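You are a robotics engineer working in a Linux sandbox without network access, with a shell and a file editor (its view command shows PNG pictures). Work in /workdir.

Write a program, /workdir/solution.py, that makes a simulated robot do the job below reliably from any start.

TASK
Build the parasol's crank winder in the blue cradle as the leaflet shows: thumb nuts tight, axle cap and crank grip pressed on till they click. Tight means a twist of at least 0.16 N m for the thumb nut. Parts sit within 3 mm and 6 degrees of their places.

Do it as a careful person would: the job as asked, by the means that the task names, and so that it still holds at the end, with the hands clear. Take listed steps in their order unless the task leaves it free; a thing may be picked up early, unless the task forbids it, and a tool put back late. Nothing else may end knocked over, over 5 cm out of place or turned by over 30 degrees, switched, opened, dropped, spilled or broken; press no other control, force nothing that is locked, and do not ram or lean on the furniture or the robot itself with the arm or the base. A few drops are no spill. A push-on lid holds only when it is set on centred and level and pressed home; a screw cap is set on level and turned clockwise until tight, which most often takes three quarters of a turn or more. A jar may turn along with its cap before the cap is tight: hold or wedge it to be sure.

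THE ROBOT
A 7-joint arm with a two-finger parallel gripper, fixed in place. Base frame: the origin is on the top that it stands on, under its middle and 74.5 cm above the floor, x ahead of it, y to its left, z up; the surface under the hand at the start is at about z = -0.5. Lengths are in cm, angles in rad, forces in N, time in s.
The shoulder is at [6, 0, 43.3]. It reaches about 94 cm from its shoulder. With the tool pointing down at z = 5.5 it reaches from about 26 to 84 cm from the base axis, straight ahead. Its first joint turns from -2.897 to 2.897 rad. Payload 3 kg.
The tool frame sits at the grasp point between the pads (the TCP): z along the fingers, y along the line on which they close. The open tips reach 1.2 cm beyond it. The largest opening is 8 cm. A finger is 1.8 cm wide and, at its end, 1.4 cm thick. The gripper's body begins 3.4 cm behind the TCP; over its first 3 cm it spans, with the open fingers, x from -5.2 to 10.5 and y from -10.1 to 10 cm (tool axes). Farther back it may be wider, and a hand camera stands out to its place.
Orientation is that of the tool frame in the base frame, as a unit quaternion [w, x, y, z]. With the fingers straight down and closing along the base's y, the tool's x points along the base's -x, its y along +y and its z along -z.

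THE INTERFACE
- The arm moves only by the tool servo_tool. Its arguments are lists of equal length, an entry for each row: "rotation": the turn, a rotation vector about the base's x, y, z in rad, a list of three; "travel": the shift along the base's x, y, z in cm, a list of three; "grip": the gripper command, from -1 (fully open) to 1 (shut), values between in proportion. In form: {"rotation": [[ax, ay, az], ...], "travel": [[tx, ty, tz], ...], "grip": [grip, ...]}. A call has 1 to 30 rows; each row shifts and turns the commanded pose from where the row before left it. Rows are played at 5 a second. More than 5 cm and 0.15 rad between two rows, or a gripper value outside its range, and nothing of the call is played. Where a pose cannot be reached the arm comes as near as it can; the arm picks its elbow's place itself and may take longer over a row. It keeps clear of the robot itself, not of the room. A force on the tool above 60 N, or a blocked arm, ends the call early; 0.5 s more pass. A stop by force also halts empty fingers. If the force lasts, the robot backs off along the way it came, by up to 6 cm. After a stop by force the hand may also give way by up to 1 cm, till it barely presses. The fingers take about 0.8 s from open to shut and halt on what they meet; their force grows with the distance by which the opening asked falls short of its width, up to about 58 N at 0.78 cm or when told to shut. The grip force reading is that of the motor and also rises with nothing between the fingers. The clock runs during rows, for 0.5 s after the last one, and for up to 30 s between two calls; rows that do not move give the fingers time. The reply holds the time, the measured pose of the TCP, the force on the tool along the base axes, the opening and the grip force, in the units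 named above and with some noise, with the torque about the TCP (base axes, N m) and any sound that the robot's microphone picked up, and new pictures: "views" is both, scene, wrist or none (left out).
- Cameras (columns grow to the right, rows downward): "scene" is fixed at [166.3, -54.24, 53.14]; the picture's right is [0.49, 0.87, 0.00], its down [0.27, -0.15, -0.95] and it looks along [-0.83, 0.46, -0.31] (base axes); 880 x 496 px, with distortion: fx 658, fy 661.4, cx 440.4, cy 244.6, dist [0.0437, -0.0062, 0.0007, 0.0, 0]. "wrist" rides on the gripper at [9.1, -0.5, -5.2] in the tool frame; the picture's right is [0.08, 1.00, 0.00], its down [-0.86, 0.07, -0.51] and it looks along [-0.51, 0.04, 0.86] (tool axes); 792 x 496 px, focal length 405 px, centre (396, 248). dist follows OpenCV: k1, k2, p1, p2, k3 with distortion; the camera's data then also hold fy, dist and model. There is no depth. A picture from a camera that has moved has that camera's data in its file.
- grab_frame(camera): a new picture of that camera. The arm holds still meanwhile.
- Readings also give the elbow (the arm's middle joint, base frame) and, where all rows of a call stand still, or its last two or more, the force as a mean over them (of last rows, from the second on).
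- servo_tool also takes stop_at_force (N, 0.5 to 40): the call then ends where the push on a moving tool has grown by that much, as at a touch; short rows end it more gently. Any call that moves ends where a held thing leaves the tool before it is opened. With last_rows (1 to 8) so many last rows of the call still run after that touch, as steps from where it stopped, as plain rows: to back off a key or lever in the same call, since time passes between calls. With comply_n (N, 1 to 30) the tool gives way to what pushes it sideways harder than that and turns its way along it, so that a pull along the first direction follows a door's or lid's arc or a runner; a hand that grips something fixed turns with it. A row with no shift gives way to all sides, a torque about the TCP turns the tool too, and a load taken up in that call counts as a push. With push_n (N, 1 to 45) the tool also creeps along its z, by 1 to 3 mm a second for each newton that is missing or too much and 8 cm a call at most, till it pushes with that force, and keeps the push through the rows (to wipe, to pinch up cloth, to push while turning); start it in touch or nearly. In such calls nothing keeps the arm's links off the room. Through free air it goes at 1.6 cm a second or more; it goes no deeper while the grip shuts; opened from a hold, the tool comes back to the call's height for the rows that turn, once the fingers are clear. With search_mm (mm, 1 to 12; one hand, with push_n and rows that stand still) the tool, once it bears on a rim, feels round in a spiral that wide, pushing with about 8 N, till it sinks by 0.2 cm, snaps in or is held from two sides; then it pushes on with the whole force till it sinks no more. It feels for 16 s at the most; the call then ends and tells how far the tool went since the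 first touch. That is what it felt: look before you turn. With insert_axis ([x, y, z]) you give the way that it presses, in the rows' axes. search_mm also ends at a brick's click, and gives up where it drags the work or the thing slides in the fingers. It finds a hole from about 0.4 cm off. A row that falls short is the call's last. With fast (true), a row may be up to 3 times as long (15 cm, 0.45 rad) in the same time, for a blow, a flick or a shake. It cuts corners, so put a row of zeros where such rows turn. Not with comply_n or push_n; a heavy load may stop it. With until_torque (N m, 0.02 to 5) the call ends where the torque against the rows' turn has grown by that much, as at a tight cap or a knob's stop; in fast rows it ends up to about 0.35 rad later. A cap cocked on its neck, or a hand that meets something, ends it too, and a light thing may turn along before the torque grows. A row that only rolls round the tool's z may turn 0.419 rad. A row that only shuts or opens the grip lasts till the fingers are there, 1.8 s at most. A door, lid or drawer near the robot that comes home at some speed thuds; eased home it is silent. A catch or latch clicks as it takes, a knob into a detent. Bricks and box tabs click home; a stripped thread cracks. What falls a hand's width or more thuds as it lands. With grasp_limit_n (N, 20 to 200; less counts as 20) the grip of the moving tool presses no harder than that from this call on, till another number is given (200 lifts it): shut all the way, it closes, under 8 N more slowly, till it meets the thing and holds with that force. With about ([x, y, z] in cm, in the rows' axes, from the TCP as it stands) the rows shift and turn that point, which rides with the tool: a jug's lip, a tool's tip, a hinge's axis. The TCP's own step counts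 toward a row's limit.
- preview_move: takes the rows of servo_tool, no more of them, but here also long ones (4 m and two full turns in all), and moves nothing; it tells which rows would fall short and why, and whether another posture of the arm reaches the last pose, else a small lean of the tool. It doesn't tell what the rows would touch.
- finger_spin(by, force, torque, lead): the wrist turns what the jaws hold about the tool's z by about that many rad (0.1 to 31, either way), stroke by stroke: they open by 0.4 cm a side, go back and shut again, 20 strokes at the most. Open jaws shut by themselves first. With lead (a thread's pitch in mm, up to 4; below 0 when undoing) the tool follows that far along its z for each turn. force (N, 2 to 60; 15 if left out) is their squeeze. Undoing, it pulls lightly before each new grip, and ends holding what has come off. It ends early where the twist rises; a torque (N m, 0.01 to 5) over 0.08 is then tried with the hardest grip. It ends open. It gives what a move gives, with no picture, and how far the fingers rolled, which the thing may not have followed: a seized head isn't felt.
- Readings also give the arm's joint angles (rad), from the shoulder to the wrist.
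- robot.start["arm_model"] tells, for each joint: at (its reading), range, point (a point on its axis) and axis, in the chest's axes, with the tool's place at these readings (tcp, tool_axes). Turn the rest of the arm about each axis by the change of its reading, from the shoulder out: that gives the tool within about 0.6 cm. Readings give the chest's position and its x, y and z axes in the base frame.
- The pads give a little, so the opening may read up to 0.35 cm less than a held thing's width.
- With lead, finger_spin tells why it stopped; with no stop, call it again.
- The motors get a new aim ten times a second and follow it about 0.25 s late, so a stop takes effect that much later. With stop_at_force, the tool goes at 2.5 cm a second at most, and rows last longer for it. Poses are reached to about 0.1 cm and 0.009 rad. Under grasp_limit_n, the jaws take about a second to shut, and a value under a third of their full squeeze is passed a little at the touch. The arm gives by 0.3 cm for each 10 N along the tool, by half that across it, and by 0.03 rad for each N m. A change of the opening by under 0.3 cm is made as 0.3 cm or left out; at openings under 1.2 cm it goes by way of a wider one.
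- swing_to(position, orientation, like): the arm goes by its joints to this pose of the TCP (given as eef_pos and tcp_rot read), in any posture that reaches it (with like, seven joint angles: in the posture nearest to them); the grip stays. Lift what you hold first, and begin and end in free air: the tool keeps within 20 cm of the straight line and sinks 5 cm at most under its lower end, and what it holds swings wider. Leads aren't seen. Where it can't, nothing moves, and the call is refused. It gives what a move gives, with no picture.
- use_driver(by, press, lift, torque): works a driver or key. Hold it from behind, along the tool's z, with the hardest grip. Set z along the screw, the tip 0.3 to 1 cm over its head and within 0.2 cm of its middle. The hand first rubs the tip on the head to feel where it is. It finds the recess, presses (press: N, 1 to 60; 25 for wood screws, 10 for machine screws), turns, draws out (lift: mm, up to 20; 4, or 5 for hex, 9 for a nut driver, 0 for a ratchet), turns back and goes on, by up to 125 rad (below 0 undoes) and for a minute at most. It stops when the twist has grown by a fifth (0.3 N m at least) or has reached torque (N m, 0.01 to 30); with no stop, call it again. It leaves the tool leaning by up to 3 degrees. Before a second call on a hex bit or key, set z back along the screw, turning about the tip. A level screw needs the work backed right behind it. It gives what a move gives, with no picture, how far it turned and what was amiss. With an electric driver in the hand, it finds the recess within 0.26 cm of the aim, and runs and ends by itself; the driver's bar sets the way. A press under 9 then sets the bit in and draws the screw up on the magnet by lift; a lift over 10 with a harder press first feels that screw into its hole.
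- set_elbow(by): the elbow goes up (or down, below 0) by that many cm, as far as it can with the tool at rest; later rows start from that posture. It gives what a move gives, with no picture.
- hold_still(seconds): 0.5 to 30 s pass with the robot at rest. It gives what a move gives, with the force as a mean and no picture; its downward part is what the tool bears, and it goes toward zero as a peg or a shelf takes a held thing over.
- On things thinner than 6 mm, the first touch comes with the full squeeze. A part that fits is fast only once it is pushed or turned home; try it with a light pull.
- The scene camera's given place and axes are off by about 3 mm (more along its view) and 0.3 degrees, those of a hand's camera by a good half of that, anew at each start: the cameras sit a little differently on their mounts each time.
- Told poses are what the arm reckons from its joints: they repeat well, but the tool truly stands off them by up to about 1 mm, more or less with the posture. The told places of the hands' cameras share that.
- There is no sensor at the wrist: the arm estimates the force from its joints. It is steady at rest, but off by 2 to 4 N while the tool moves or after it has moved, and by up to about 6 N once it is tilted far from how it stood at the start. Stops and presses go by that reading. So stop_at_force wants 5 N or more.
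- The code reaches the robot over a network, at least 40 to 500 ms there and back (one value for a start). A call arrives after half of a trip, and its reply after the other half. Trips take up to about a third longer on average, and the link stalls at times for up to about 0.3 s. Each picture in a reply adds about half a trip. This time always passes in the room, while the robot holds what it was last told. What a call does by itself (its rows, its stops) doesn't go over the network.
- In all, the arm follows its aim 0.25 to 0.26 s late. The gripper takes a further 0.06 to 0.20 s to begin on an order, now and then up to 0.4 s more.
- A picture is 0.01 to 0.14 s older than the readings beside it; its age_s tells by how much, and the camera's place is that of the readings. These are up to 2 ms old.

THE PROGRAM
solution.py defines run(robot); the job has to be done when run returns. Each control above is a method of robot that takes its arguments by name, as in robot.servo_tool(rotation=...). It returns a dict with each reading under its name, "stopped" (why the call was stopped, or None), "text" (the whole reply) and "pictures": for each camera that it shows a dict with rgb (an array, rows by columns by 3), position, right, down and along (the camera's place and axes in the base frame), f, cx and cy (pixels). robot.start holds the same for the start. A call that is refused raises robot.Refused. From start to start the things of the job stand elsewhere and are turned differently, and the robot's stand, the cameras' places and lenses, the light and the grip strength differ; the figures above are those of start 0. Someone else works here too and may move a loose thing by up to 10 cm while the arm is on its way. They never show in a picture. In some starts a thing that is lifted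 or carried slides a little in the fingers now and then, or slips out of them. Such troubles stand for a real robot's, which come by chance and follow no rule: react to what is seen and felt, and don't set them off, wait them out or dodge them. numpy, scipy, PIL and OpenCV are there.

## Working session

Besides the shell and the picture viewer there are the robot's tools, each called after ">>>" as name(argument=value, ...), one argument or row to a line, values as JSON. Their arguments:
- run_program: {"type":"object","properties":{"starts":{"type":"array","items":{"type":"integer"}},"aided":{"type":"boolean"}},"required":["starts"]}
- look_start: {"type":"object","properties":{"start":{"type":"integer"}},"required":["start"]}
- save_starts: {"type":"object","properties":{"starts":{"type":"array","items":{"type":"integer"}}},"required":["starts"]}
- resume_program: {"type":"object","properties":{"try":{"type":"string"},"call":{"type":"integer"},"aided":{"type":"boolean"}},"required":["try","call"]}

Start 0 reads:
time: 0.0
eef_pos: [43.68, 21.2, 33.29]
tcp_rot: [0.0, 0.0, 1.0, 0.0]
contact_force: [0.0, 0.0, 0.0]
wrist_torque: [0.0, 0.0, 0.0]
opening: 8.0
gripper_force: 0.0
joint angles: [0.478, -0.199, 0.033, 2.574, 0.01, 0.766, 0.504]
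elbow: [7.5, 1.11, 75.89]
chest position: [-0.01, 0.01, 43.27]
chest axes: [[1.0, 0.0002, 0.0], [-0.0002, 1.0, 0.0], [0.0, 0.0, 1.0]]
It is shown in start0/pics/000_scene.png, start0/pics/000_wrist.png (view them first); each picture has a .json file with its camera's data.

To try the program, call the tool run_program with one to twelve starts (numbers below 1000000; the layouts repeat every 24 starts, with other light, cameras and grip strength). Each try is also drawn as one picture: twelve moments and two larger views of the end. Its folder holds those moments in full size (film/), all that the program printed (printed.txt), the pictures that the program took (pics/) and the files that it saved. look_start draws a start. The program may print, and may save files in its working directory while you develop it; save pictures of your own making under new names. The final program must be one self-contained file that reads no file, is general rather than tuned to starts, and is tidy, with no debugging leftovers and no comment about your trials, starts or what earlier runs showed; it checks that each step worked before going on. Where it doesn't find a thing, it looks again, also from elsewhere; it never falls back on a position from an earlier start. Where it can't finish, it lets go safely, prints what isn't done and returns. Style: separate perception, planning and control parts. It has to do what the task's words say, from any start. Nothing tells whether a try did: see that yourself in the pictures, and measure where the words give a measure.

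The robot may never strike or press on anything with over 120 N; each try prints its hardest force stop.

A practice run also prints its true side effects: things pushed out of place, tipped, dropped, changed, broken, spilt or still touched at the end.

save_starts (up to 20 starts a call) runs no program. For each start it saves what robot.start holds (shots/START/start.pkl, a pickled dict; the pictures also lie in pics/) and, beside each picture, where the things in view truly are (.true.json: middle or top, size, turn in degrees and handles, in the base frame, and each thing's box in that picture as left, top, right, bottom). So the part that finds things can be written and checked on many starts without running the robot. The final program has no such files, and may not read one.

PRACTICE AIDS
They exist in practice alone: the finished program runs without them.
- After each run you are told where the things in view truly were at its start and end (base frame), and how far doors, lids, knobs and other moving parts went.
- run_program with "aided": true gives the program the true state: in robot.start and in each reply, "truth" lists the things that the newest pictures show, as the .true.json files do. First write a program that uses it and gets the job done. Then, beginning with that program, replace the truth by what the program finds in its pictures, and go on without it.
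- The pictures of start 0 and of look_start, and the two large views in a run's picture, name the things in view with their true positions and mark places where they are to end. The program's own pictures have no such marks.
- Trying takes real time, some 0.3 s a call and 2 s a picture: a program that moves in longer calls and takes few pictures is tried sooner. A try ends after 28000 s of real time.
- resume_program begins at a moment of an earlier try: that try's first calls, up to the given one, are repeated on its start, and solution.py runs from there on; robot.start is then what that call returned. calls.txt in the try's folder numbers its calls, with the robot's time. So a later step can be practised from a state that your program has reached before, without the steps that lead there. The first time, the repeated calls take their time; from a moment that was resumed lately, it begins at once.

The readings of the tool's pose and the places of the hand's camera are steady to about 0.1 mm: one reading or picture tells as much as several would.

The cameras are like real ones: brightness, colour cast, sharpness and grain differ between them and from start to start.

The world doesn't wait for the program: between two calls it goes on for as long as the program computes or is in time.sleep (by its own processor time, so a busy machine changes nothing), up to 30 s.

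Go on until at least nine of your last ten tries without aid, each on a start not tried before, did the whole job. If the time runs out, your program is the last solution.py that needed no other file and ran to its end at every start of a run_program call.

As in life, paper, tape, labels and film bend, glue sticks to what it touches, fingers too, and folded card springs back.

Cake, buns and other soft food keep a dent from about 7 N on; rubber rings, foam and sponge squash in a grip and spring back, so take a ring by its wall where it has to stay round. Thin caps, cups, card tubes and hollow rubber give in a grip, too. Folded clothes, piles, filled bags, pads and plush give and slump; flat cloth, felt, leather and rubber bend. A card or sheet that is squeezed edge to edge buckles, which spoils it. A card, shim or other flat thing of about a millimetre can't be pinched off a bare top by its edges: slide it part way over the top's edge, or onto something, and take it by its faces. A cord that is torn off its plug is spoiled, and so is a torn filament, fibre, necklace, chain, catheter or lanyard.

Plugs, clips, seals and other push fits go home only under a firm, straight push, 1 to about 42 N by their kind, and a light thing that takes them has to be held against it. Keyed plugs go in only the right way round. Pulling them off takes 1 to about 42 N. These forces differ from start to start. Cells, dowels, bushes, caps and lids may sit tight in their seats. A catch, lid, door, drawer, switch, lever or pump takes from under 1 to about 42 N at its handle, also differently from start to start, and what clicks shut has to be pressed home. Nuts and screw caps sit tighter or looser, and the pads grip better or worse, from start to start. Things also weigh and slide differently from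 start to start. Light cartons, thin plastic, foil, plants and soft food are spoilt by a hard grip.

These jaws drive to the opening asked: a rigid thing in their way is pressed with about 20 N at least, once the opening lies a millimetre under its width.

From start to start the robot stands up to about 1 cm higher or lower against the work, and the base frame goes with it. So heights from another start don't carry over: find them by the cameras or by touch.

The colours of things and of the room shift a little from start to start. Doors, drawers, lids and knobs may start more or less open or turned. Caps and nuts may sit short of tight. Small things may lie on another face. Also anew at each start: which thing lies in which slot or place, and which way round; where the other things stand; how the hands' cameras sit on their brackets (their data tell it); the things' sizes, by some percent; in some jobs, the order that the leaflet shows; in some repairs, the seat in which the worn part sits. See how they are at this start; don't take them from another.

```bash
cd /workdir && ls -laR . | head -50 && cat start0/pics/*.json
```

```text
.:
total 16
drwxr-xr-x  4 agent agent 4096 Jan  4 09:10 .
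drwxr-xr-x 22 root  root  4096 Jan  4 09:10 ..
drwxr-xr-x  2 agent agent 4096 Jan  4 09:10 pics
drwxr-xr-x  3 agent agent 4096 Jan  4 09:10 start0

./pics:
total 8
drwxr-xr-x 2 agent agent 4096 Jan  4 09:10 .
drwxr-xr-x 4 agent agent 4096 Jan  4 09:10 ..

./start0:
total 12
drwxr-xr-x 3 agent agent 4096 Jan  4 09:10 .
drwxr-xr-x 4 agent agent 4096 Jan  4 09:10 ..
drwxr-xr-x 2 agent agent 4096 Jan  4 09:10 pics

./start0/pics:
total 1032
drwxr-xr-x 2 agent agent   4096 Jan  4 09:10 .
drwxr-xr-x 3 agent agent   4096 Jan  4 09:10 ..
-rw-r--r-- 1 agent agent    267 Jan  1  1970 000_scene.json
-rw-r--r-- 1 agent agent 581442 Jan  1  1970 000_scene.png
-rw-r--r-- 1 agent agent    195 Jan  1  1970 000_wrist.json
-rw-r--r-- 1 agent agent 457576 Jan  1  1970 000_wrist.png
{"position": [166.3, -54.24, 53.14], "right": [0.4859, 0.874, 0.0], "down": [0.272, -0.1512, -0.9503], "along": [-0.8306, 0.4617, -0.3113], "f": 658.0, "cx": 440.4, "cy": 244.6, "fy": 661.4, "dist": [0.0437, -0.0062, 0.0007, 0.0, 0], "model": "radial", "age_s": 0.08}{"position": [34.65, 20.82, 38.52], "right": [-0.0833, 0.9966, 0.0003], "down": [0.8561, 0.0714, 0.5119], "along": [0.5101, 0.0429, -0.8591], "f": 404.8, "cx": 396.0, "cy": 248.0, "age_s": 0.045}
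```

View /workdir/start0/pics/000_scene.png

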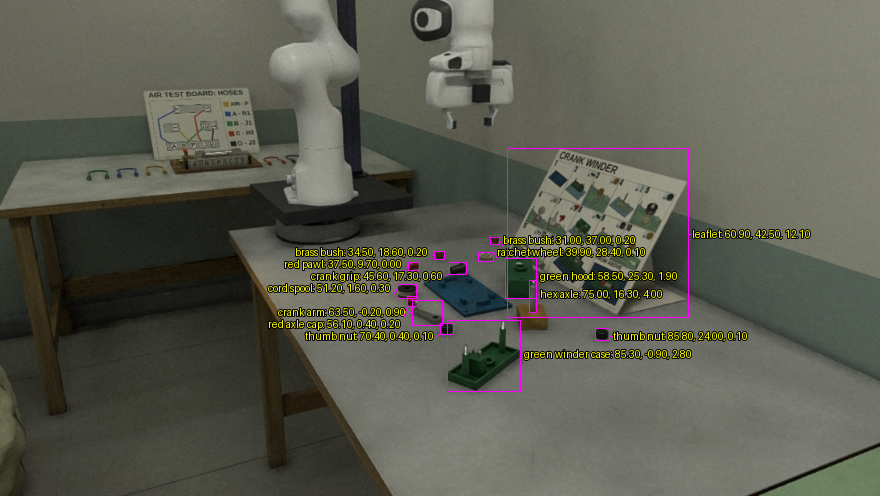

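View /workdir/start0/pics/000_wrist.png

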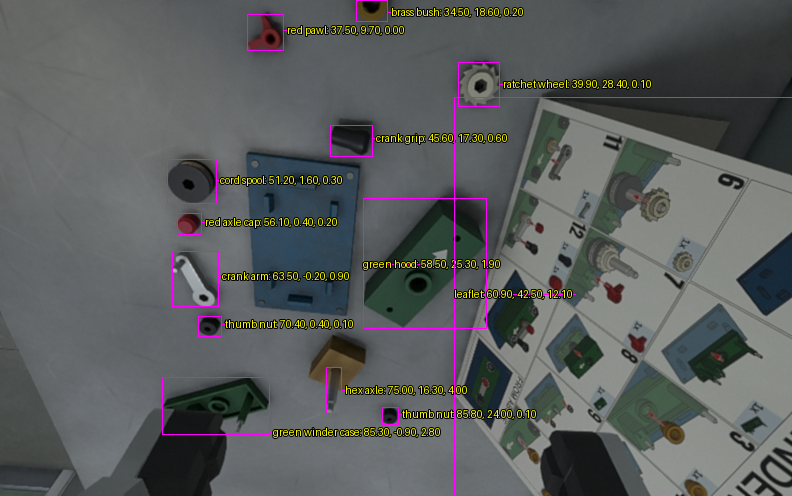

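>>> save_starts(
  starts=[0,1,2,3,4,5,6,7,8,9,10,11],
)

```text
shots/0: start.pkl, pics/000_scene.true.json, pics/000_wrist.true.json
shots/1: start.pkl, pics/000_scene.true.json, pics/000_wrist.true.json
shots/2: start.pkl, pics/000_scene.true.json, pics/000_wrist.true.json
shots/3: start.pkl, pics/000_scene.true.json, pics/000_wrist.true.json
shots/4: start.pkl, pics/000_scene.true.json, pics/000_wrist.true.json
shots/5: start.pkl, pics/000_scene.true.json, pics/000_wrist.true.json
shots/6: start.pkl, pics/000_scene.true.json, pics/000_wrist.true.json
shots/7: start.pkl, pics/000_scene.true.json, pics/000_wrist.true.json
shots/8: start.pkl, pics/000_scene.true.json, pics/000_wrist.true.json
shots/9: start.pkl, pics/000_scene.true.json, pics/000_wrist.true.json
shots/10: start.pkl, pics/000_scene.true.json, pics/000_wrist.true.json
shots/11: start.pkl, pics/000_scene.true.json, pics/000_wrist.true.json
```

```bash
cd /workdir && nproc && free -g && python3 -c "
import numpy, scipy, cv2, PIL, sys
print(sys.version, numpy.__version__, scipy.__version__, cv2.__version__, PIL.__version__)"; pip list 2>/dev/null | head -50; which gcc g++ cc
```

```text
2
               total        used        free      shared  buff/cache   available
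Mem:               3           0           3           0           0           3
Swap:              0           0           0
3.13.15 (main, Aug  5 2026, 12:25:43) [GCC 15.3.0] 2.3.5 1.16.1 4.12.0 12.3.0which: no gcc in (/usr/local/sbin:/usr/local/bin:/usr/sbin:/usr/bin:/sbin:/bin)
which: no g++ in (/usr/local/sbin:/usr/local/bin:/usr/sbin:/usr/bin:/sbin:/bin)
which: no cc in (/usr/local/sbin:/usr/local/bin:/usr/sbin:/usr/bin:/sbin:/bin)
```

```bash
cd /workdir && ls -R shots/0 && python3 -c "
import json,pickle
print(open('shots/0/pics/000_scene.true.json').read())
print(open('shots/0/pics/000_wrist.true.json').read())
d=pickle.load(open('shots/0/start.pkl','rb'))
for k,v in d.items():
    if k=='pictures':
        for c,p in v.items():
            print(c,{kk:(vv.shape if kk=='rgb' else vv) for kk,vv in p.items()})
    else: print(k,v)
"
```

```text
shots/0:
pics
start.pkl

shots/0/pics:
000_scene.json
000_scene.png
000_scene.true.json
000_wrist.json
000_wrist.png
000_wrist.true.json
{"time_s": 0.0, "things": [{"name": "green winder case", "centre": [85.3, -0.9, 2.8], "size": [13.6, 5.6, 6.5], "yaw": -65.0, "tilt": 0, "foot_top_z": [-0.5, 6.0], "box": [447, 320, 520, 391]}, {"name": "brass bush", "centre": [34.5, 18.6, 0.2], "size": [2.5, 2.5, 1.4], "yaw": 53.0, "tilt": 0, "foot_top_z": [-0.5, 0.9], "box": [434, 251, 444, 259]}, {"name": "hex axle", "centre": [75.0, 16.3, 4.0], "size": [1.0, 1.2, 8.2], "yaw": -59.0, "tilt": 0, "foot_top_z": [-0.1, 8.1], "box": [529, 280, 536, 312]}, {"name": "cord spool", "centre": [51.2, 1.6, 0.3], "size": [4.0, 4.0, 1.6], "yaw": 104.0, "tilt": 0, "foot_top_z": [-0.5, 1.1], "box": [397, 284, 416, 298]}, {"name": "ratchet wheel", "centre": [39.9, 28.4, 0.1], "size": [3.5, 3.5, 1.3], "yaw": 32.0, "tilt": 0, "foot_top_z": [-0.5, 0.8],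 "box": [478, 252, 493, 261]}, {"name": "red pawl", "centre": [37.5, 9.7, 0.0], "size": [2.7, 2.8, 1.1], "yaw": 21.0, "tilt": 0, "foot_top_z": [-0.5, 0.6], "box": [408, 262, 419, 270]}, {"name": "green hood", "centre": [58.5, 25.3, 1.9], "size": [13.6, 5.6, 4.9], "yaw": 148.0, "tilt": 0, "foot_top_z": [-0.5, 4.4], "box": [505, 258, 536, 298]}, {"name": "brass bush", "centre": [31.0, 37.0, 0.2], "size": [2.5, 2.5, 1.4], "yaw": 158.0, "tilt": 0, "foot_top_z": [-0.5, 0.9], "box": [490, 237, 499, 244]}, {"name": "crank arm", "centre": [63.5, -0.2, 0.9], "size": [7.1, 2.6, 2.8], "yaw": -163.0, "tilt": 0, "foot_top_z": [-0.5, 2.3], "box": [412, 300, 442, 325]}, {"name": "thumb nut", "centre": [70.4, 0.4, 0.1], "size": [2.2, 2.2, 1.3], "yaw": -105.0, "tilt": 0, "foot_top_z": [-0.5, 0.8], "box": [440, 323, 453, 334]}, {"name": "thumb nut", "centre": [85.8, 24.0, 0.1], "size": [2.2, 2.2, 1.3], "yaw": 89.0, "tilt": 0, "foot_top_z": [-0.5, 0.8], "box": [595, 328, 609, 340]}, {"name": "red axle cap", "centre": [56.1, 0.4, 0.2], "size": [2.0, 2.0, 1.5], "yaw": -128.0, "tilt": 0, "foot_top_z": [-0.5, 1.0], "box": [407, 296, 417, 306]}, {"name": "crank grip", "centre": [45.6, 17.3, 0.6], "size": [2.4, 2.4, 3.5], "yaw": -98.0, "tilt": 83, "foot_top_z": [-0.8, 2.0], "box": [449, 262, 466, 274]}, {"name": "leaflet", "centre": [60.9, 42.5, 12.1], "size": [40.0, 18.4, 25.3], "yaw": -2.0, "tilt": 0, "foot_top_z": [-0.5, 24.8], "box": [507, 148, 688, 317]}]}
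{"time_s": 0.0, "things": [{"name": "green winder case", "centre": [85.3, -0.9, 2.8], "size": [13.6, 5.6, 6.5], "yaw": -65.0, "tilt": 0, "foot_top_z": [-0.5, 6.0], "box": [162, 377, 269, 434]}, {"name": "brass bush", "centre": [34.5, 18.6, 0.2], "size": [2.5, 2.5, 1.4], "yaw": 53.0, "tilt": 0, "foot_top_z": [-0.5, 0.9], "box": [356, 0, 387, 21]}, {"name": "hex axle", "centre": [75.0, 16.3, 4.0], "size": [1.0, 1.2, 8.2], "yaw": -59.0, "tilt": 0, "foot_top_z": [-0.1, 8.1], "box": [326, 367, 341, 413]}, {"name": "cord spool", "centre": [51.2, 1.6, 0.3], "size": [4.0, 4.0, 1.6], "yaw": 104.0, "tilt": 0, "foot_top_z": [-0.5, 1.1], "box": [167, 159, 216, 203]}, {"name": "ratchet wheel", "centre": [39.9, 28.4, 0.1], "size": [3.5, 3.5, 1.3], "yaw": 32.0, "tilt": 0, "foot_top_z": [-0.5, 0.8], "box": [458, 62, 499, 106]}, {"name": "red pawl", "centre": [37.5, 9.7, 0.0], "size": [2.7, 2.8, 1.1], "yaw": 21.0, "tilt": 0, "foot_top_z": [-0.5, 0.6], "box": [247, 14, 283, 50]}, {"name": "green hood", "centre": [58.5, 25.3, 1.9], "size": [13.6, 5.6, 4.9], "yaw": 148.0, "tilt": 0, "foot_top_z": [-0.5, 4.4], "box": [363, 198, 486, 328]}, {"name": "brass bush", "centre": [31.0, 37.0, 0.2], "size": [2.5, 2.5, 1.4], "yaw": 158.0, "tilt": 0, "foot_top_z": [-0.5, 0.9]}, {"name": "crank arm", "centre": [63.5, -0.2, 0.9], "size": [7.1, 2.6, 2.8], "yaw": -163.0, "tilt": 0, "foot_top_z": [-0.5, 2.3], "box": [172, 251, 218, 306]}, {"name": "thumb nut", "centre": [70.4, 0.4, 0.1], "size": [2.2, 2.2, 1.3], "yaw": -105.0, "tilt": 0, "foot_top_z": [-0.5, 0.8], "box": [198, 316, 221, 336]}, {"name": "thumb nut", "centre": [85.8, 24.0, 0.1], "size": [2.2, 2.2, 1.3], "yaw": 89.0, "tilt": 0, "foot_top_z": [-0.5, 0.8], "box": [382, 407, 398, 424]}, {"name": "red axle cap", "centre": [56.1, 0.4, 0.2], "size":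 [2.0, 2.0, 1.5], "yaw": -128.0, "tilt": 0, "foot_top_z": [-0.5, 1.0], "box": [177, 213, 201, 234]}, {"name": "crank grip", "centre": [45.6, 17.3, 0.6], "size": [2.4, 2.4, 3.5], "yaw": -98.0, "tilt": 83, "foot_top_z": [-0.8, 2.0], "box": [330, 125, 372, 156]}, {"name": "leaflet", "centre": [60.9, 42.5, 12.1], "size": [40.0, 18.4, 25.3], "yaw": -2.0, "tilt": 0, "foot_top_z": [-0.5, 24.8], "box": [454, 97, 792, 496]}]}
stopped None
text time: 0.0
eef_pos: [43.68, 21.2, 33.29]
tcp_rot: [0.0, 0.0, 1.0, 0.0]
contact_force: [0.0, 0.0, 0.0]
wrist_torque: [0.0, 0.0, 0.0]
opening: 8.0
gripper_force: 0.0
joint angles: [0.478, -0.199, 0.033, 2.574, 0.01, 0.766, 0.504]
elbow: [7.5, 1.11, 75.89]
chest position: [-0.01, 0.01, 43.27]
chest axes: [[1.0, 0.0002, 0.0], [-0.0002, 1.0, 0.0], [0.0, 0.0, 1.0]]
time 0.0
eef_pos [43.68, 21.2, 33.29]
tcp_rot [0.0, 0.0, 1.0, 0.0]
contact_force [0.0, 0.0, 0.0]
wrist_torque [0.0, 0.0, 0.0]
opening 8.0
gripper_force 0.0
joint angles [0.478, -0.199, 0.033, 2.574, 0.01, 0.766, 0.504]
elbow [7.5, 1.11, 75.89]
chest position [-0.01, 0.01, 43.27]
chest axes [[1.0, 0.0002, 0.0], [-0.0002, 1.0, 0.0], [0.0, 0.0, 1.0]]
scene {'position': array([166.3 , -54.24,  53.14]), 'right': array([0.4859, 0.874 , 0.    ]), 'down': array([ 0.272 , -0.1512, -0.9503]), 'along': array([-0.8306,  0.4617, -0.3113]), 'f': 658.0, 'cx': 440.4, 'cy': 244.6, 'fy': 661.4, 'dist': array([ 0.0437, -0.0062,  0.0007,  0.    ,  0.    ]), 'model': 'radial', 'age_s': 0.08, 'rgb': (496, 880, 3)}
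wrist {'position': array([34.65, 20.82, 38.52]), 'right': array([-8.330e-02,  9.966e-01,  3.000e-04]), 'down': array([0.8561, 0.0714, 0.5119]), 'along': array([ 0.5101,  0.0429, -0.8591]), 'f': 404.8, 'cx': 396.0, 'cy': 248.0, 'age_s': 0.045, 'rgb': (496, 792, 3)}
arm_model {'at': [0.47892, -0.19967, 0.03386, 2.57401, 0.01012, 0.76655, 0.5044], 'range': [[-2.86234, 2.86234], [-1.72788, 1.72788], [-2.86234, 2.86234], [0.10472, 3.03687], [-2.86234, 2.86234], [-0.57596, 3.12414], [-3.64774, 2.07694]], 'point': [[6.0, 0.0, 0.0], [6.0, 0.0, 0.0], [0.44, -2.89, 30.98], [7.48, 1.08, 32.61], [35.97, 16.93, 10.69], [35.97, 16.93, 10.69], [43.67, 21.19, 0.0]], 'axis': [[0.0, 0.0, 1.0], [-0.4608, 0.8875, 0.0], [-0.176, -0.0914, 0.9801], [-0.49, 0.8717, -0.0067], [0.6074, 0.3359, -0.7199], [-0.4836, 0.8753, 0.0003], [0.0003, 0.0005, -1.0]], 'slides': [False, False, False, False, False, False, False], 'tcp': [43.68, 21.19, -10.0], 'tool_axes': [[-1.0, -0.0004, -0.0003], [-0.0004, 1.0, 0.0005], [0.0003, 0.0005, -1.0]]}
```

>>> save_starts(
  starts=[12,13,14,15,16,17,18,19,20,21,22,23],
)

```text
shots/12: start.pkl, pics/000_scene.true.json, pics/000_wrist.true.json
shots/13: start.pkl, pics/000_scene.true.json, pics/000_wrist.true.json
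shots/14: start.pkl, pics/000_scene.true.json, pics/000_wrist.true.json
shots/15: start.pkl, pics/000_scene.true.json, pics/000_wrist.true.json
shots/16: start.pkl, pics/000_scene.true.json, pics/000_wrist.true.json
shots/17: start.pkl, pics/000_scene.true.json, pics/000_wrist.true.json
shots/18: start.pkl, pics/000_scene.true.json, pics/000_wrist.true.json
shots/19: start.pkl, pics/000_scene.true.json, pics/000_wrist.true.json
shots/20: start.pkl, pics/000_scene.true.json, pics/000_wrist.true.json
shots/21: start.pkl, pics/000_scene.true.json, pics/000_wrist.true.json
shots/22: start.pkl, pics/000_scene.true.json, pics/000_wrist.true.json
shots/23: start.pkl, pics/000_scene.true.json, pics/000_wrist.true.json
```

```bash
cd /workdir && mkdir -p dev view && cat > dev/mont.py <<'EOF'
import sys, cv2, numpy as np
def mont(files, cols, out, scale=1.0):
    ims=[cv2.imread(f) if isinstance(f,str) else f for f in files]
    h=max(i.shape[0] for i in ims); w=max(i.shape[1] for i in ims)
    rows=(len(ims)+cols-1)//cols
    M=np.zeros((rows*h,cols*w,3),np.uint8)
    for k,i in enumerate(ims):
        M[(k//cols)*h:(k//cols)*h+i.shape[0],(k%cols)*w:(k%cols)*w+i.shape[1]]=i
    if scale!=1: M=cv2.resize(M,None,fx=scale,fy=scale,interpolation=cv2.INTER_AREA if scale<1 else cv2.INTER_CUBIC)
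    cv2.imwrite(out,M)
if __name__=='__main__':
    mont(sys.argv[4:],int(sys.argv[2]),sys.argv[1],float(sys.argv[3]))
EOF
python3 dev/mont.py view/m1.png 2 1 shots/{1,2,3,4,5,6}/pics/000_wrist.png
python3 dev/mont.py view/m2.png 2 1 shots/{1,2,3,4,5,6}/pics/000_scene.png
python3 - <<'EOF'
import json,pickle
for s in range(24):
    d=pickle.load(open(f'/workdir/shots/{s}/start.pkl','rb'))
    t=json.load(open(f'/workdir/shots/{s}/pics/000_scene.true.json'))['things']
    print(s,d['eef_pos'],d['tcp_rot'],d['pictures']['wrist']['position'],d['pictures']['wrist']['along'],d['pictures']['wrist']['f'],d['pictures']['scene']['position'])
    for x in t: print('    ',x['name'],x['centre'],x['size'],x['yaw'],x['tilt'],x['foot_top_z'], 'box' in x) if s<6 else None
EOF
```

```text
0 [43.68, 21.2, 33.29] [0.0, 0.0, 1.0, 0.0] [34.65 20.82 38.52] [ 0.5101  0.0429 -0.8591] 404.8 [166.3  -54.24  53.14]
     green winder case [85.3, -0.9, 2.8] [13.6, 5.6, 6.5] -65.0 0 [-0.5, 6.0] True
     brass bush [34.5, 18.6, 0.2] [2.5, 2.5, 1.4] 53.0 0 [-0.5, 0.9] True
     hex axle [75.0, 16.3, 4.0] [1.0, 1.2, 8.2] -59.0 0 [-0.1, 8.1] True
     cord spool [51.2, 1.6, 0.3] [4.0, 4.0, 1.6] 104.0 0 [-0.5, 1.1] True
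     ratchet wheel [39.9, 28.4, 0.1] [3.5, 3.5, 1.3] 32.0 0 [-0.5, 0.8] True
     red pawl [37.5, 9.7, 0.0] [2.7, 2.8, 1.1] 21.0 0 [-0.5, 0.6] True
     green hood [58.5, 25.3, 1.9] [13.6, 5.6, 4.9] 148.0 0 [-0.5, 4.4] True
     brass bush [31.0, 37.0, 0.2] [2.5, 2.5, 1.4] 158.0 0 [-0.5, 0.9] True
     crank arm [63.5, -0.2, 0.9] [7.1, 2.6, 2.8] -163.0 0 [-0.5, 2.3] True
     thumb nut [70.4, 0.4, 0.1] [2.2, 2.2, 1.3] -105.0 0 [-0.5, 0.8] True
     thumb nut [85.8, 24.0, 0.1] [2.2, 2.2, 1.3] 89.0 0 [-0.5, 0.8] True
     red axle cap [56.1, 0.4, 0.2] [2.0, 2.0, 1.5] -128.0 0 [-0.5, 1.0] True
     crank grip [45.6, 17.3, 0.6] [2.4, 2.4, 3.5] -98.0 83 [-0.8, 2.0] True
     leaflet [60.9, 42.5, 12.1] [40.0, 18.4, 25.3] -2.0 0 [-0.5, 24.8] True
1 [42.23, 17.03, 30.18] [0.0, -0.001, 1.0, 0.0] [33.3  17.07 35.36] [ 0.5839 -0.0013 -0.8119] 405.9 [85.84 88.73 54.3 ]
     green winder case [19.6, -17.0, 3.3] [14.6, 6.0, 7.0] -82.0 0 [-0.2, 6.8] True
     brass bush [32.5, 6.8, 0.6] [2.7, 2.7, 1.5] 174.0 0 [-0.2, 1.3] True
     hex axle [35.7, -7.1, 4.7] [1.1, 1.3, 8.8] -90.0 0 [0.3, 9.1] True
     cord spool [44.0, 30.2, 0.7] [4.3, 4.3, 1.7] 13.0 0 [-0.2, 1.5] True
     ratchet wheel [32.4, 23.7, 0.5] [3.8, 3.8, 1.4] -94.0 0 [-0.2, 1.2] True
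     red pawl [61.7, 30.6, 0.4] [2.9, 3.0, 1.2] -164.0 0 [-0.2, 1.0] True
     green hood [62.4, 17.9, 2.4] [14.6, 6.0, 5.2] 93.0 0 [-0.2, 5.1] True
     brass bush [29.4, 3.5, 0.6] [2.7, 2.7, 1.5] 28.0 0 [-0.2, 1.3] True
     crank arm [28.4, 27.8, 1.3] [7.7, 2.8, 3.0] 43.0 0 [-0.2, 2.8] True
     thumb nut [70.3, 20.7, 0.5] [2.4, 2.4, 1.4] -152.0 0 [-0.2, 1.2] True
     thumb nut [57.4, 31.8, 0.5] [2.4, 2.4, 1.4] -83.0 0 [-0.2, 1.2] True
     red axle cap [35.0, 17.2, 0.6] [2.2, 2.2, 1.6] -51.0 0 [-0.2, 1.4] True
     crank grip [81.1, 1.3, 1.0] [2.6, 2.6, 3.8] 153.0 83 [-0.5, 2.5] True
     wooden axle block [35.7, -7.1, 1.2] [6.5, 5.4, 2.8] -179.0 0 [-0.2, 2.6] True
     leaflet [57.3, -16.3, 12.7] [40.9, 18.8, 25.8] -150.0 0 [-0.2, 25.7] True
2 [2.13, -48.18, 25.13] [0.0, -0.001, 1.0, 0.0] [ -7.05 -48.48  30.56] [ 0.579   0.0578 -0.8133] 353.2 [ -22.79 -138.15   35.22]
     green winder case [4.3, -31.2, 2.6] [13.7, 5.7, 6.6] 19.0 0 [-0.7, 5.9] True
     brass bush [33.1, -42.8, 0.0] [2.5, 2.5, 1.4] 83.0 0 [-0.7, 0.7] True
     hex axle [14.4, -64.9, 3.8] [1.1, 1.2, 8.3] -177.0 0 [-0.3, 8.0] True
     cord spool [37.6, -29.1, 0.1] [4.0, 4.0, 1.6] 128.0 0 [-0.7, 0.9] True
     ratchet wheel [29.6, -50.3, 0.0] [3.5, 3.5, 1.3] 85.0 0 [-0.7, 0.6] True
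     red pawl [6.1, -48.4, -0.2] [2.7, 2.8, 1.1] -68.0 0 [-0.7, 0.4] True
     green hood [18.5, -80.4, 1.8] [13.7, 5.7, 4.9] -111.0 0 [-0.7, 4.2] True
     brass bush [29.0, -61.2, 0.0] [2.5, 2.5, 1.4] -109.0 0 [-0.7, 0.7] True
     crank arm [-2.9, -62.3, 0.7] [7.2, 2.6, 2.8] -94.0 0 [-0.7, 2.1] True
     thumb nut [30.3, -55.2, 0.0] [2.2, 2.2, 1.3] 102.0 0 [-0.7, 0.6] True
     thumb nut [18.5, -24.3, 0.0] [2.2, 2.2, 1.3] -132.0 0 [-0.7, 0.6] True
     red axle cap [6.2, -38.0, 0.1] [2.0, 2.0, 1.5] 145.0 0 [-0.7, 0.8] True
     crank grip [27.6, -45.9, 0.4] [2.4, 2.4, 3.5] -130.0 83 [-1.0, 1.8] True
     wooden axle block [14.4, -64.9, 0.6] [6.1, 5.1, 2.6] -113.0 0 [-0.7, 1.9] True
3 [54.13, 5.61, 31.38] [0.0, 0.0, 1.0, 0.0] [45.85  5.66 36.49] [ 0.5946  0.0599 -0.8018] 403.9 [ 64.6  118.42  31.5 ]
     green winder case [41.9, -18.8, 2.8] [13.6, 5.6, 6.5] 141.0 0 [-0.5, 6.0] True
     brass bush [51.3, 42.5, 0.2] [2.5, 2.5, 1.4] 44.0 0 [-0.5, 0.9] True
     hex axle [44.7, 0.4, 4.0] [1.0, 1.2, 8.2] 67.0 0 [-0.1, 8.1] True
     cord spool [23.9, 13.4, 0.3] [4.0, 4.0, 1.6] 167.0 0 [-0.5, 1.1] True
     ratchet wheel [62.2, 44.8, 0.2] [3.5, 3.5, 1.3] -62.0 0 [-0.5, 0.8] True
     red pawl [37.4, 34.9, 0.1] [2.7, 2.8, 1.1] 14.0 0 [-0.5, 0.6] True
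     green hood [74.0, 43.7, 2.0] [13.6, 5.6, 4.9] -174.0 0 [-0.5, 4.4] True
     brass bush [56.4, 17.3, 0.2] [2.5, 2.5, 1.4] 122.0 0 [-0.5, 0.9] True
     crank arm [32.8, 30.7, 0.9] [7.1, 2.6, 2.8] 36.0 0 [-0.5, 2.3] True
     thumb nut [40.6, 45.7, 0.2] [2.2, 2.2, 1.3] -96.0 0 [-0.5, 0.8] True
     thumb nut [27.7, 22.3, 0.2] [2.2, 2.2, 1.3] -150.0 0 [-0.5, 0.8] True
     red axle cap [65.2, 34.0, 0.3] [2.0, 2.0, 1.5] -76.0 0 [-0.5, 1.0] True
     crank grip [49.5, 35.8, 0.6] [2.4, 2.4, 3.5] -161.0 83 [-0.8, 2.0] True
     leaflet [71.1, 2.9, 13.8] [45.3, 20.8, 28.6] -126.0 0 [-0.5, 28.1] True
     wooden axle block [44.7, 0.4, 0.8] [6.0, 5.0, 2.6] -139.0 0 [-0.5, 2.1] True
4 [22.8, 36.96, 30.71] [0.0, 0.0, 1.0, 0.0] [14.12 36.86 35.79] [ 0.6225 -0.0248 -0.7823] 365.3 [112.73 -37.15  35.85]
     green winder case [62.9, 9.4, 2.6] [14.5, 6.0, 6.9] 66.0 0 [-0.9, 6.0] True
     brass bush [33.3, 33.8, -0.2] [2.7, 2.7, 1.5] -86.0 0 [-0.9, 0.6] True
     hex axle [61.0, 37.6, 3.9] [1.1, 1.3, 8.8] -25.0 0 [-0.5, 8.3] True
     cord spool [41.7, 38.3, -0.1] [4.3, 4.3, 1.7] -42.0 0 [-0.9, 0.8] True
     ratchet wheel [11.3, 26.2, -0.2] [3.7, 3.7, 1.4] 138.0 0 [-0.9, 0.5] True
     red pawl [53.3, 7.0, -0.3] [2.8, 3.0, 1.2] -176.0 0 [-0.9, 0.3] True
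     green hood [34.6, 5.3, 1.7] [14.5, 6.0, 5.2] -69.0 0 [-0.9, 4.3] True
     brass bush [52.6, 38.4, -0.2] [2.7, 2.7, 1.5] 64.0 0 [-0.9, 0.6] True
     crank arm [44.2, 30.2, 0.6] [7.6, 2.8, 3.0] -178.0 0 [-0.9, 2.1] True
     thumb nut [61.5, 27.9, -0.2] [2.3, 2.3, 1.4] -79.0 0 [-0.9, 0.5] True
     thumb nut [18.9, 29.2, -0.2] [2.3, 2.3, 1.4] 55.0 0 [-0.9, 0.5] True
     red axle cap [65.2, -3.0, -0.1] [2.1, 2.1, 1.6] 83.0 0 [-0.9, 0.7] True
     crank grip [73.4, 36.9, 0.3] [2.6, 2.6, 3.7] -48.0 83 [-1.2, 1.7] True
     leaflet [46.9, 53.1, 11.4] [38.8, 17.8, 24.5] -1.0 0 [-0.9, 23.6] True
5 [29.17, -35.21, 31.87] [-0.001, -0.003, 1.0, -0.001] [ 20.71 -34.94  37.33] [ 0.5949  0.0331 -0.8031] 394.9 [  90.04 -138.37   66.63]
     green winder case [69.4, -46.2, 2.9] [14.7, 6.0, 7.0] 54.0 0 [-0.6, 6.4] True
     brass bush [46.0, -30.8, 0.2] [2.7, 2.7, 1.5] -15.0 0 [-0.6, 0.9] True
     hex axle [64.1, -24.5, 4.3] [1.1, 1.3, 8.8] 171.0 0 [-0.2, 8.7] True
     cord spool [48.7, -43.2, 0.3] [4.3, 4.3, 1.7] 60.0 0 [-0.6, 1.1] True
     ratchet wheel [32.5, -0.2, 0.1] [3.8, 3.8, 1.4] -145.0 0 [-0.6, 0.8] True
     red pawl [32.1, -28.5, 0.0] [2.9, 3.0, 1.2] 124.0 0 [-0.6, 0.6] True
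     green hood [32.3, -14.0, 2.0] [14.7, 6.0, 5.3] 63.0 0 [-0.6, 4.7] True
     brass bush [49.8, -3.8, 0.2] [2.7, 2.7, 1.5] -83.0 0 [-0.6, 0.9] True
     crank arm [56.0, -39.7, 0.9] [7.7, 2.8, 3.0] -115.0 0 [-0.6, 2.4] True
     thumb nut [26.3, 1.0, 0.1] [2.4, 2.4, 1.4] -108.0 0 [-0.6, 0.8] True
     thumb nut [43.3, 14.9, 0.1] [2.4, 2.4, 1.4] -178.0 0 [-0.6, 0.8] True
     red axle cap [37.8, 1.8, 0.2] [2.2, 2.2, 1.6] 77.0 0 [-0.6, 1.0] True
     crank grip [56.3, -8.2, 0.6] [2.6, 2.6, 3.8] 152.0 83 [-0.9, 2.1] True
6 [47.92, -7.61, 32.36] [-0.002, -0.001, 1.0, -0.001] [38.86 -7.74 37.95] [ 0.6285  0.0222 -0.7775] 389.1 [137.08  -2.76  40.19]
7 [47.34, 29.85, 29.17] [0.0, 0.001, 1.0, 0.0] [39.05 30.4  34.53] [ 0.545   0.041  -0.8375] 384.5 [114.15  80.31  52.84]
8 [34.15, 38.23, 23.89] [0.0, 0.003, 1.0, 0.001] [25.62 38.28 29.07] [ 0.4982 -0.0216 -0.8668] 410.5 [ 84.61 103.75  31.44]
9 [31.36, 27.37, 32.99] [0.0, 0.001, 1.0, 0.0] [22.83 27.93 38.55] [ 0.5171  0.0158 -0.8558] 364.3 [135.94 -44.    44.92]
10 [29.71, 38.41, 25.05] [-0.001, -0.002, 1.0, -0.001] [20.78 38.98 30.38] [ 0.5346 -0.0031 -0.8451] 382.8 [172.    -6.21  39.14]
11 [40.15, -19.24, 25.5] [-0.001, 0.001, 1.0, 0.001] [ 31.06 -19.19  30.92] [ 0.5408  0.0322 -0.8405] 328.0 [  51.37 -118.9    32.13]
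12 [43.0, -8.78, 28.33] [0.0, 0.001, 1.0, 0.0] [35.01 -8.63 33.25] [ 0.5596  0.0341 -0.828 ] 356.7 [ 125.44 -114.34   36.15]
13 [27.61, 46.6, 29.84] [0.0, 0.0, 1.0, 0.0] [18.53 46.85 35.25] [ 0.5896 -0.0147 -0.8075] 333.0 [153.01 -19.1   68.76]
14 [37.71, -30.56, 28.82] [0.0, 0.0, 1.0, 0.0] [ 28.82 -30.91  33.76] [ 0.5552  0.0259 -0.8313] 360.7 [  12.12 -136.02   32.07]
15 [47.77, 8.52, 31.57] [0.001, -0.001, 1.0, 0.0] [38.64  8.76 36.89] [ 0.5042  0.0516 -0.862 ] 391.5 [116.51 -40.17  53.37]
16 [47.99, -7.2, 32.5] [0.0, 0.0, 1.0, 0.0] [39.34 -7.21 37.35] [ 0.5362  0.0081 -0.8441] 378.0 [140.5   17.04  36.37]
17 [39.69, 34.1, 25.05] [0.0, 0.0, 1.0, 0.0] [30.34 34.26 30.42] [ 0.5801  0.0505 -0.813 ] 343.5 [-18.72 110.18  35.64]
18 [47.38, 10.46, 32.88] [0.0, 0.001, 1.0, 0.0] [38.72 11.18 38.35] [ 0.5308  0.0279 -0.8471] 385.2 [118.64 -54.57  53.4 ]
19 [46.71, 3.27, 27.83] [0.0, -0.001, 1.0, 0.0] [37.96  3.25 33.34] [ 0.5651 -0.0366 -0.8243] 393.9 [ 96.81 -85.39  31.6 ]
20 [43.47, 35.26, 32.7] [-0.001, 0.0, 1.0, -0.002] [34.66 34.97 38.19] [ 0.5578 -0.0368 -0.8292] 375.4 [ 84.16 107.57  54.5 ]
21 [48.71, -7.26, 30.21] [0.0, 0.0, 1.0, 0.0] [39.87 -7.1  35.73] [ 0.536  -0.009  -0.8442] 369.8 [  31.26 -125.92   35.81]
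22 [46.69, -13.05, 31.69] [0.0, -0.002, 1.0, 0.0] [ 37.69 -13.54  36.84] [ 0.5059 -0.0079 -0.8625] 410.6 [  72.61 -108.32   46.2 ]
23 [47.01, 11.44, 34.03] [0.0, 0.001, 1.0, 0.0] [38.69 12.06 39.3 ] [ 0.5513 -0.0436 -0.8331] 396.8 [142.95 -28.52  39.69]
```

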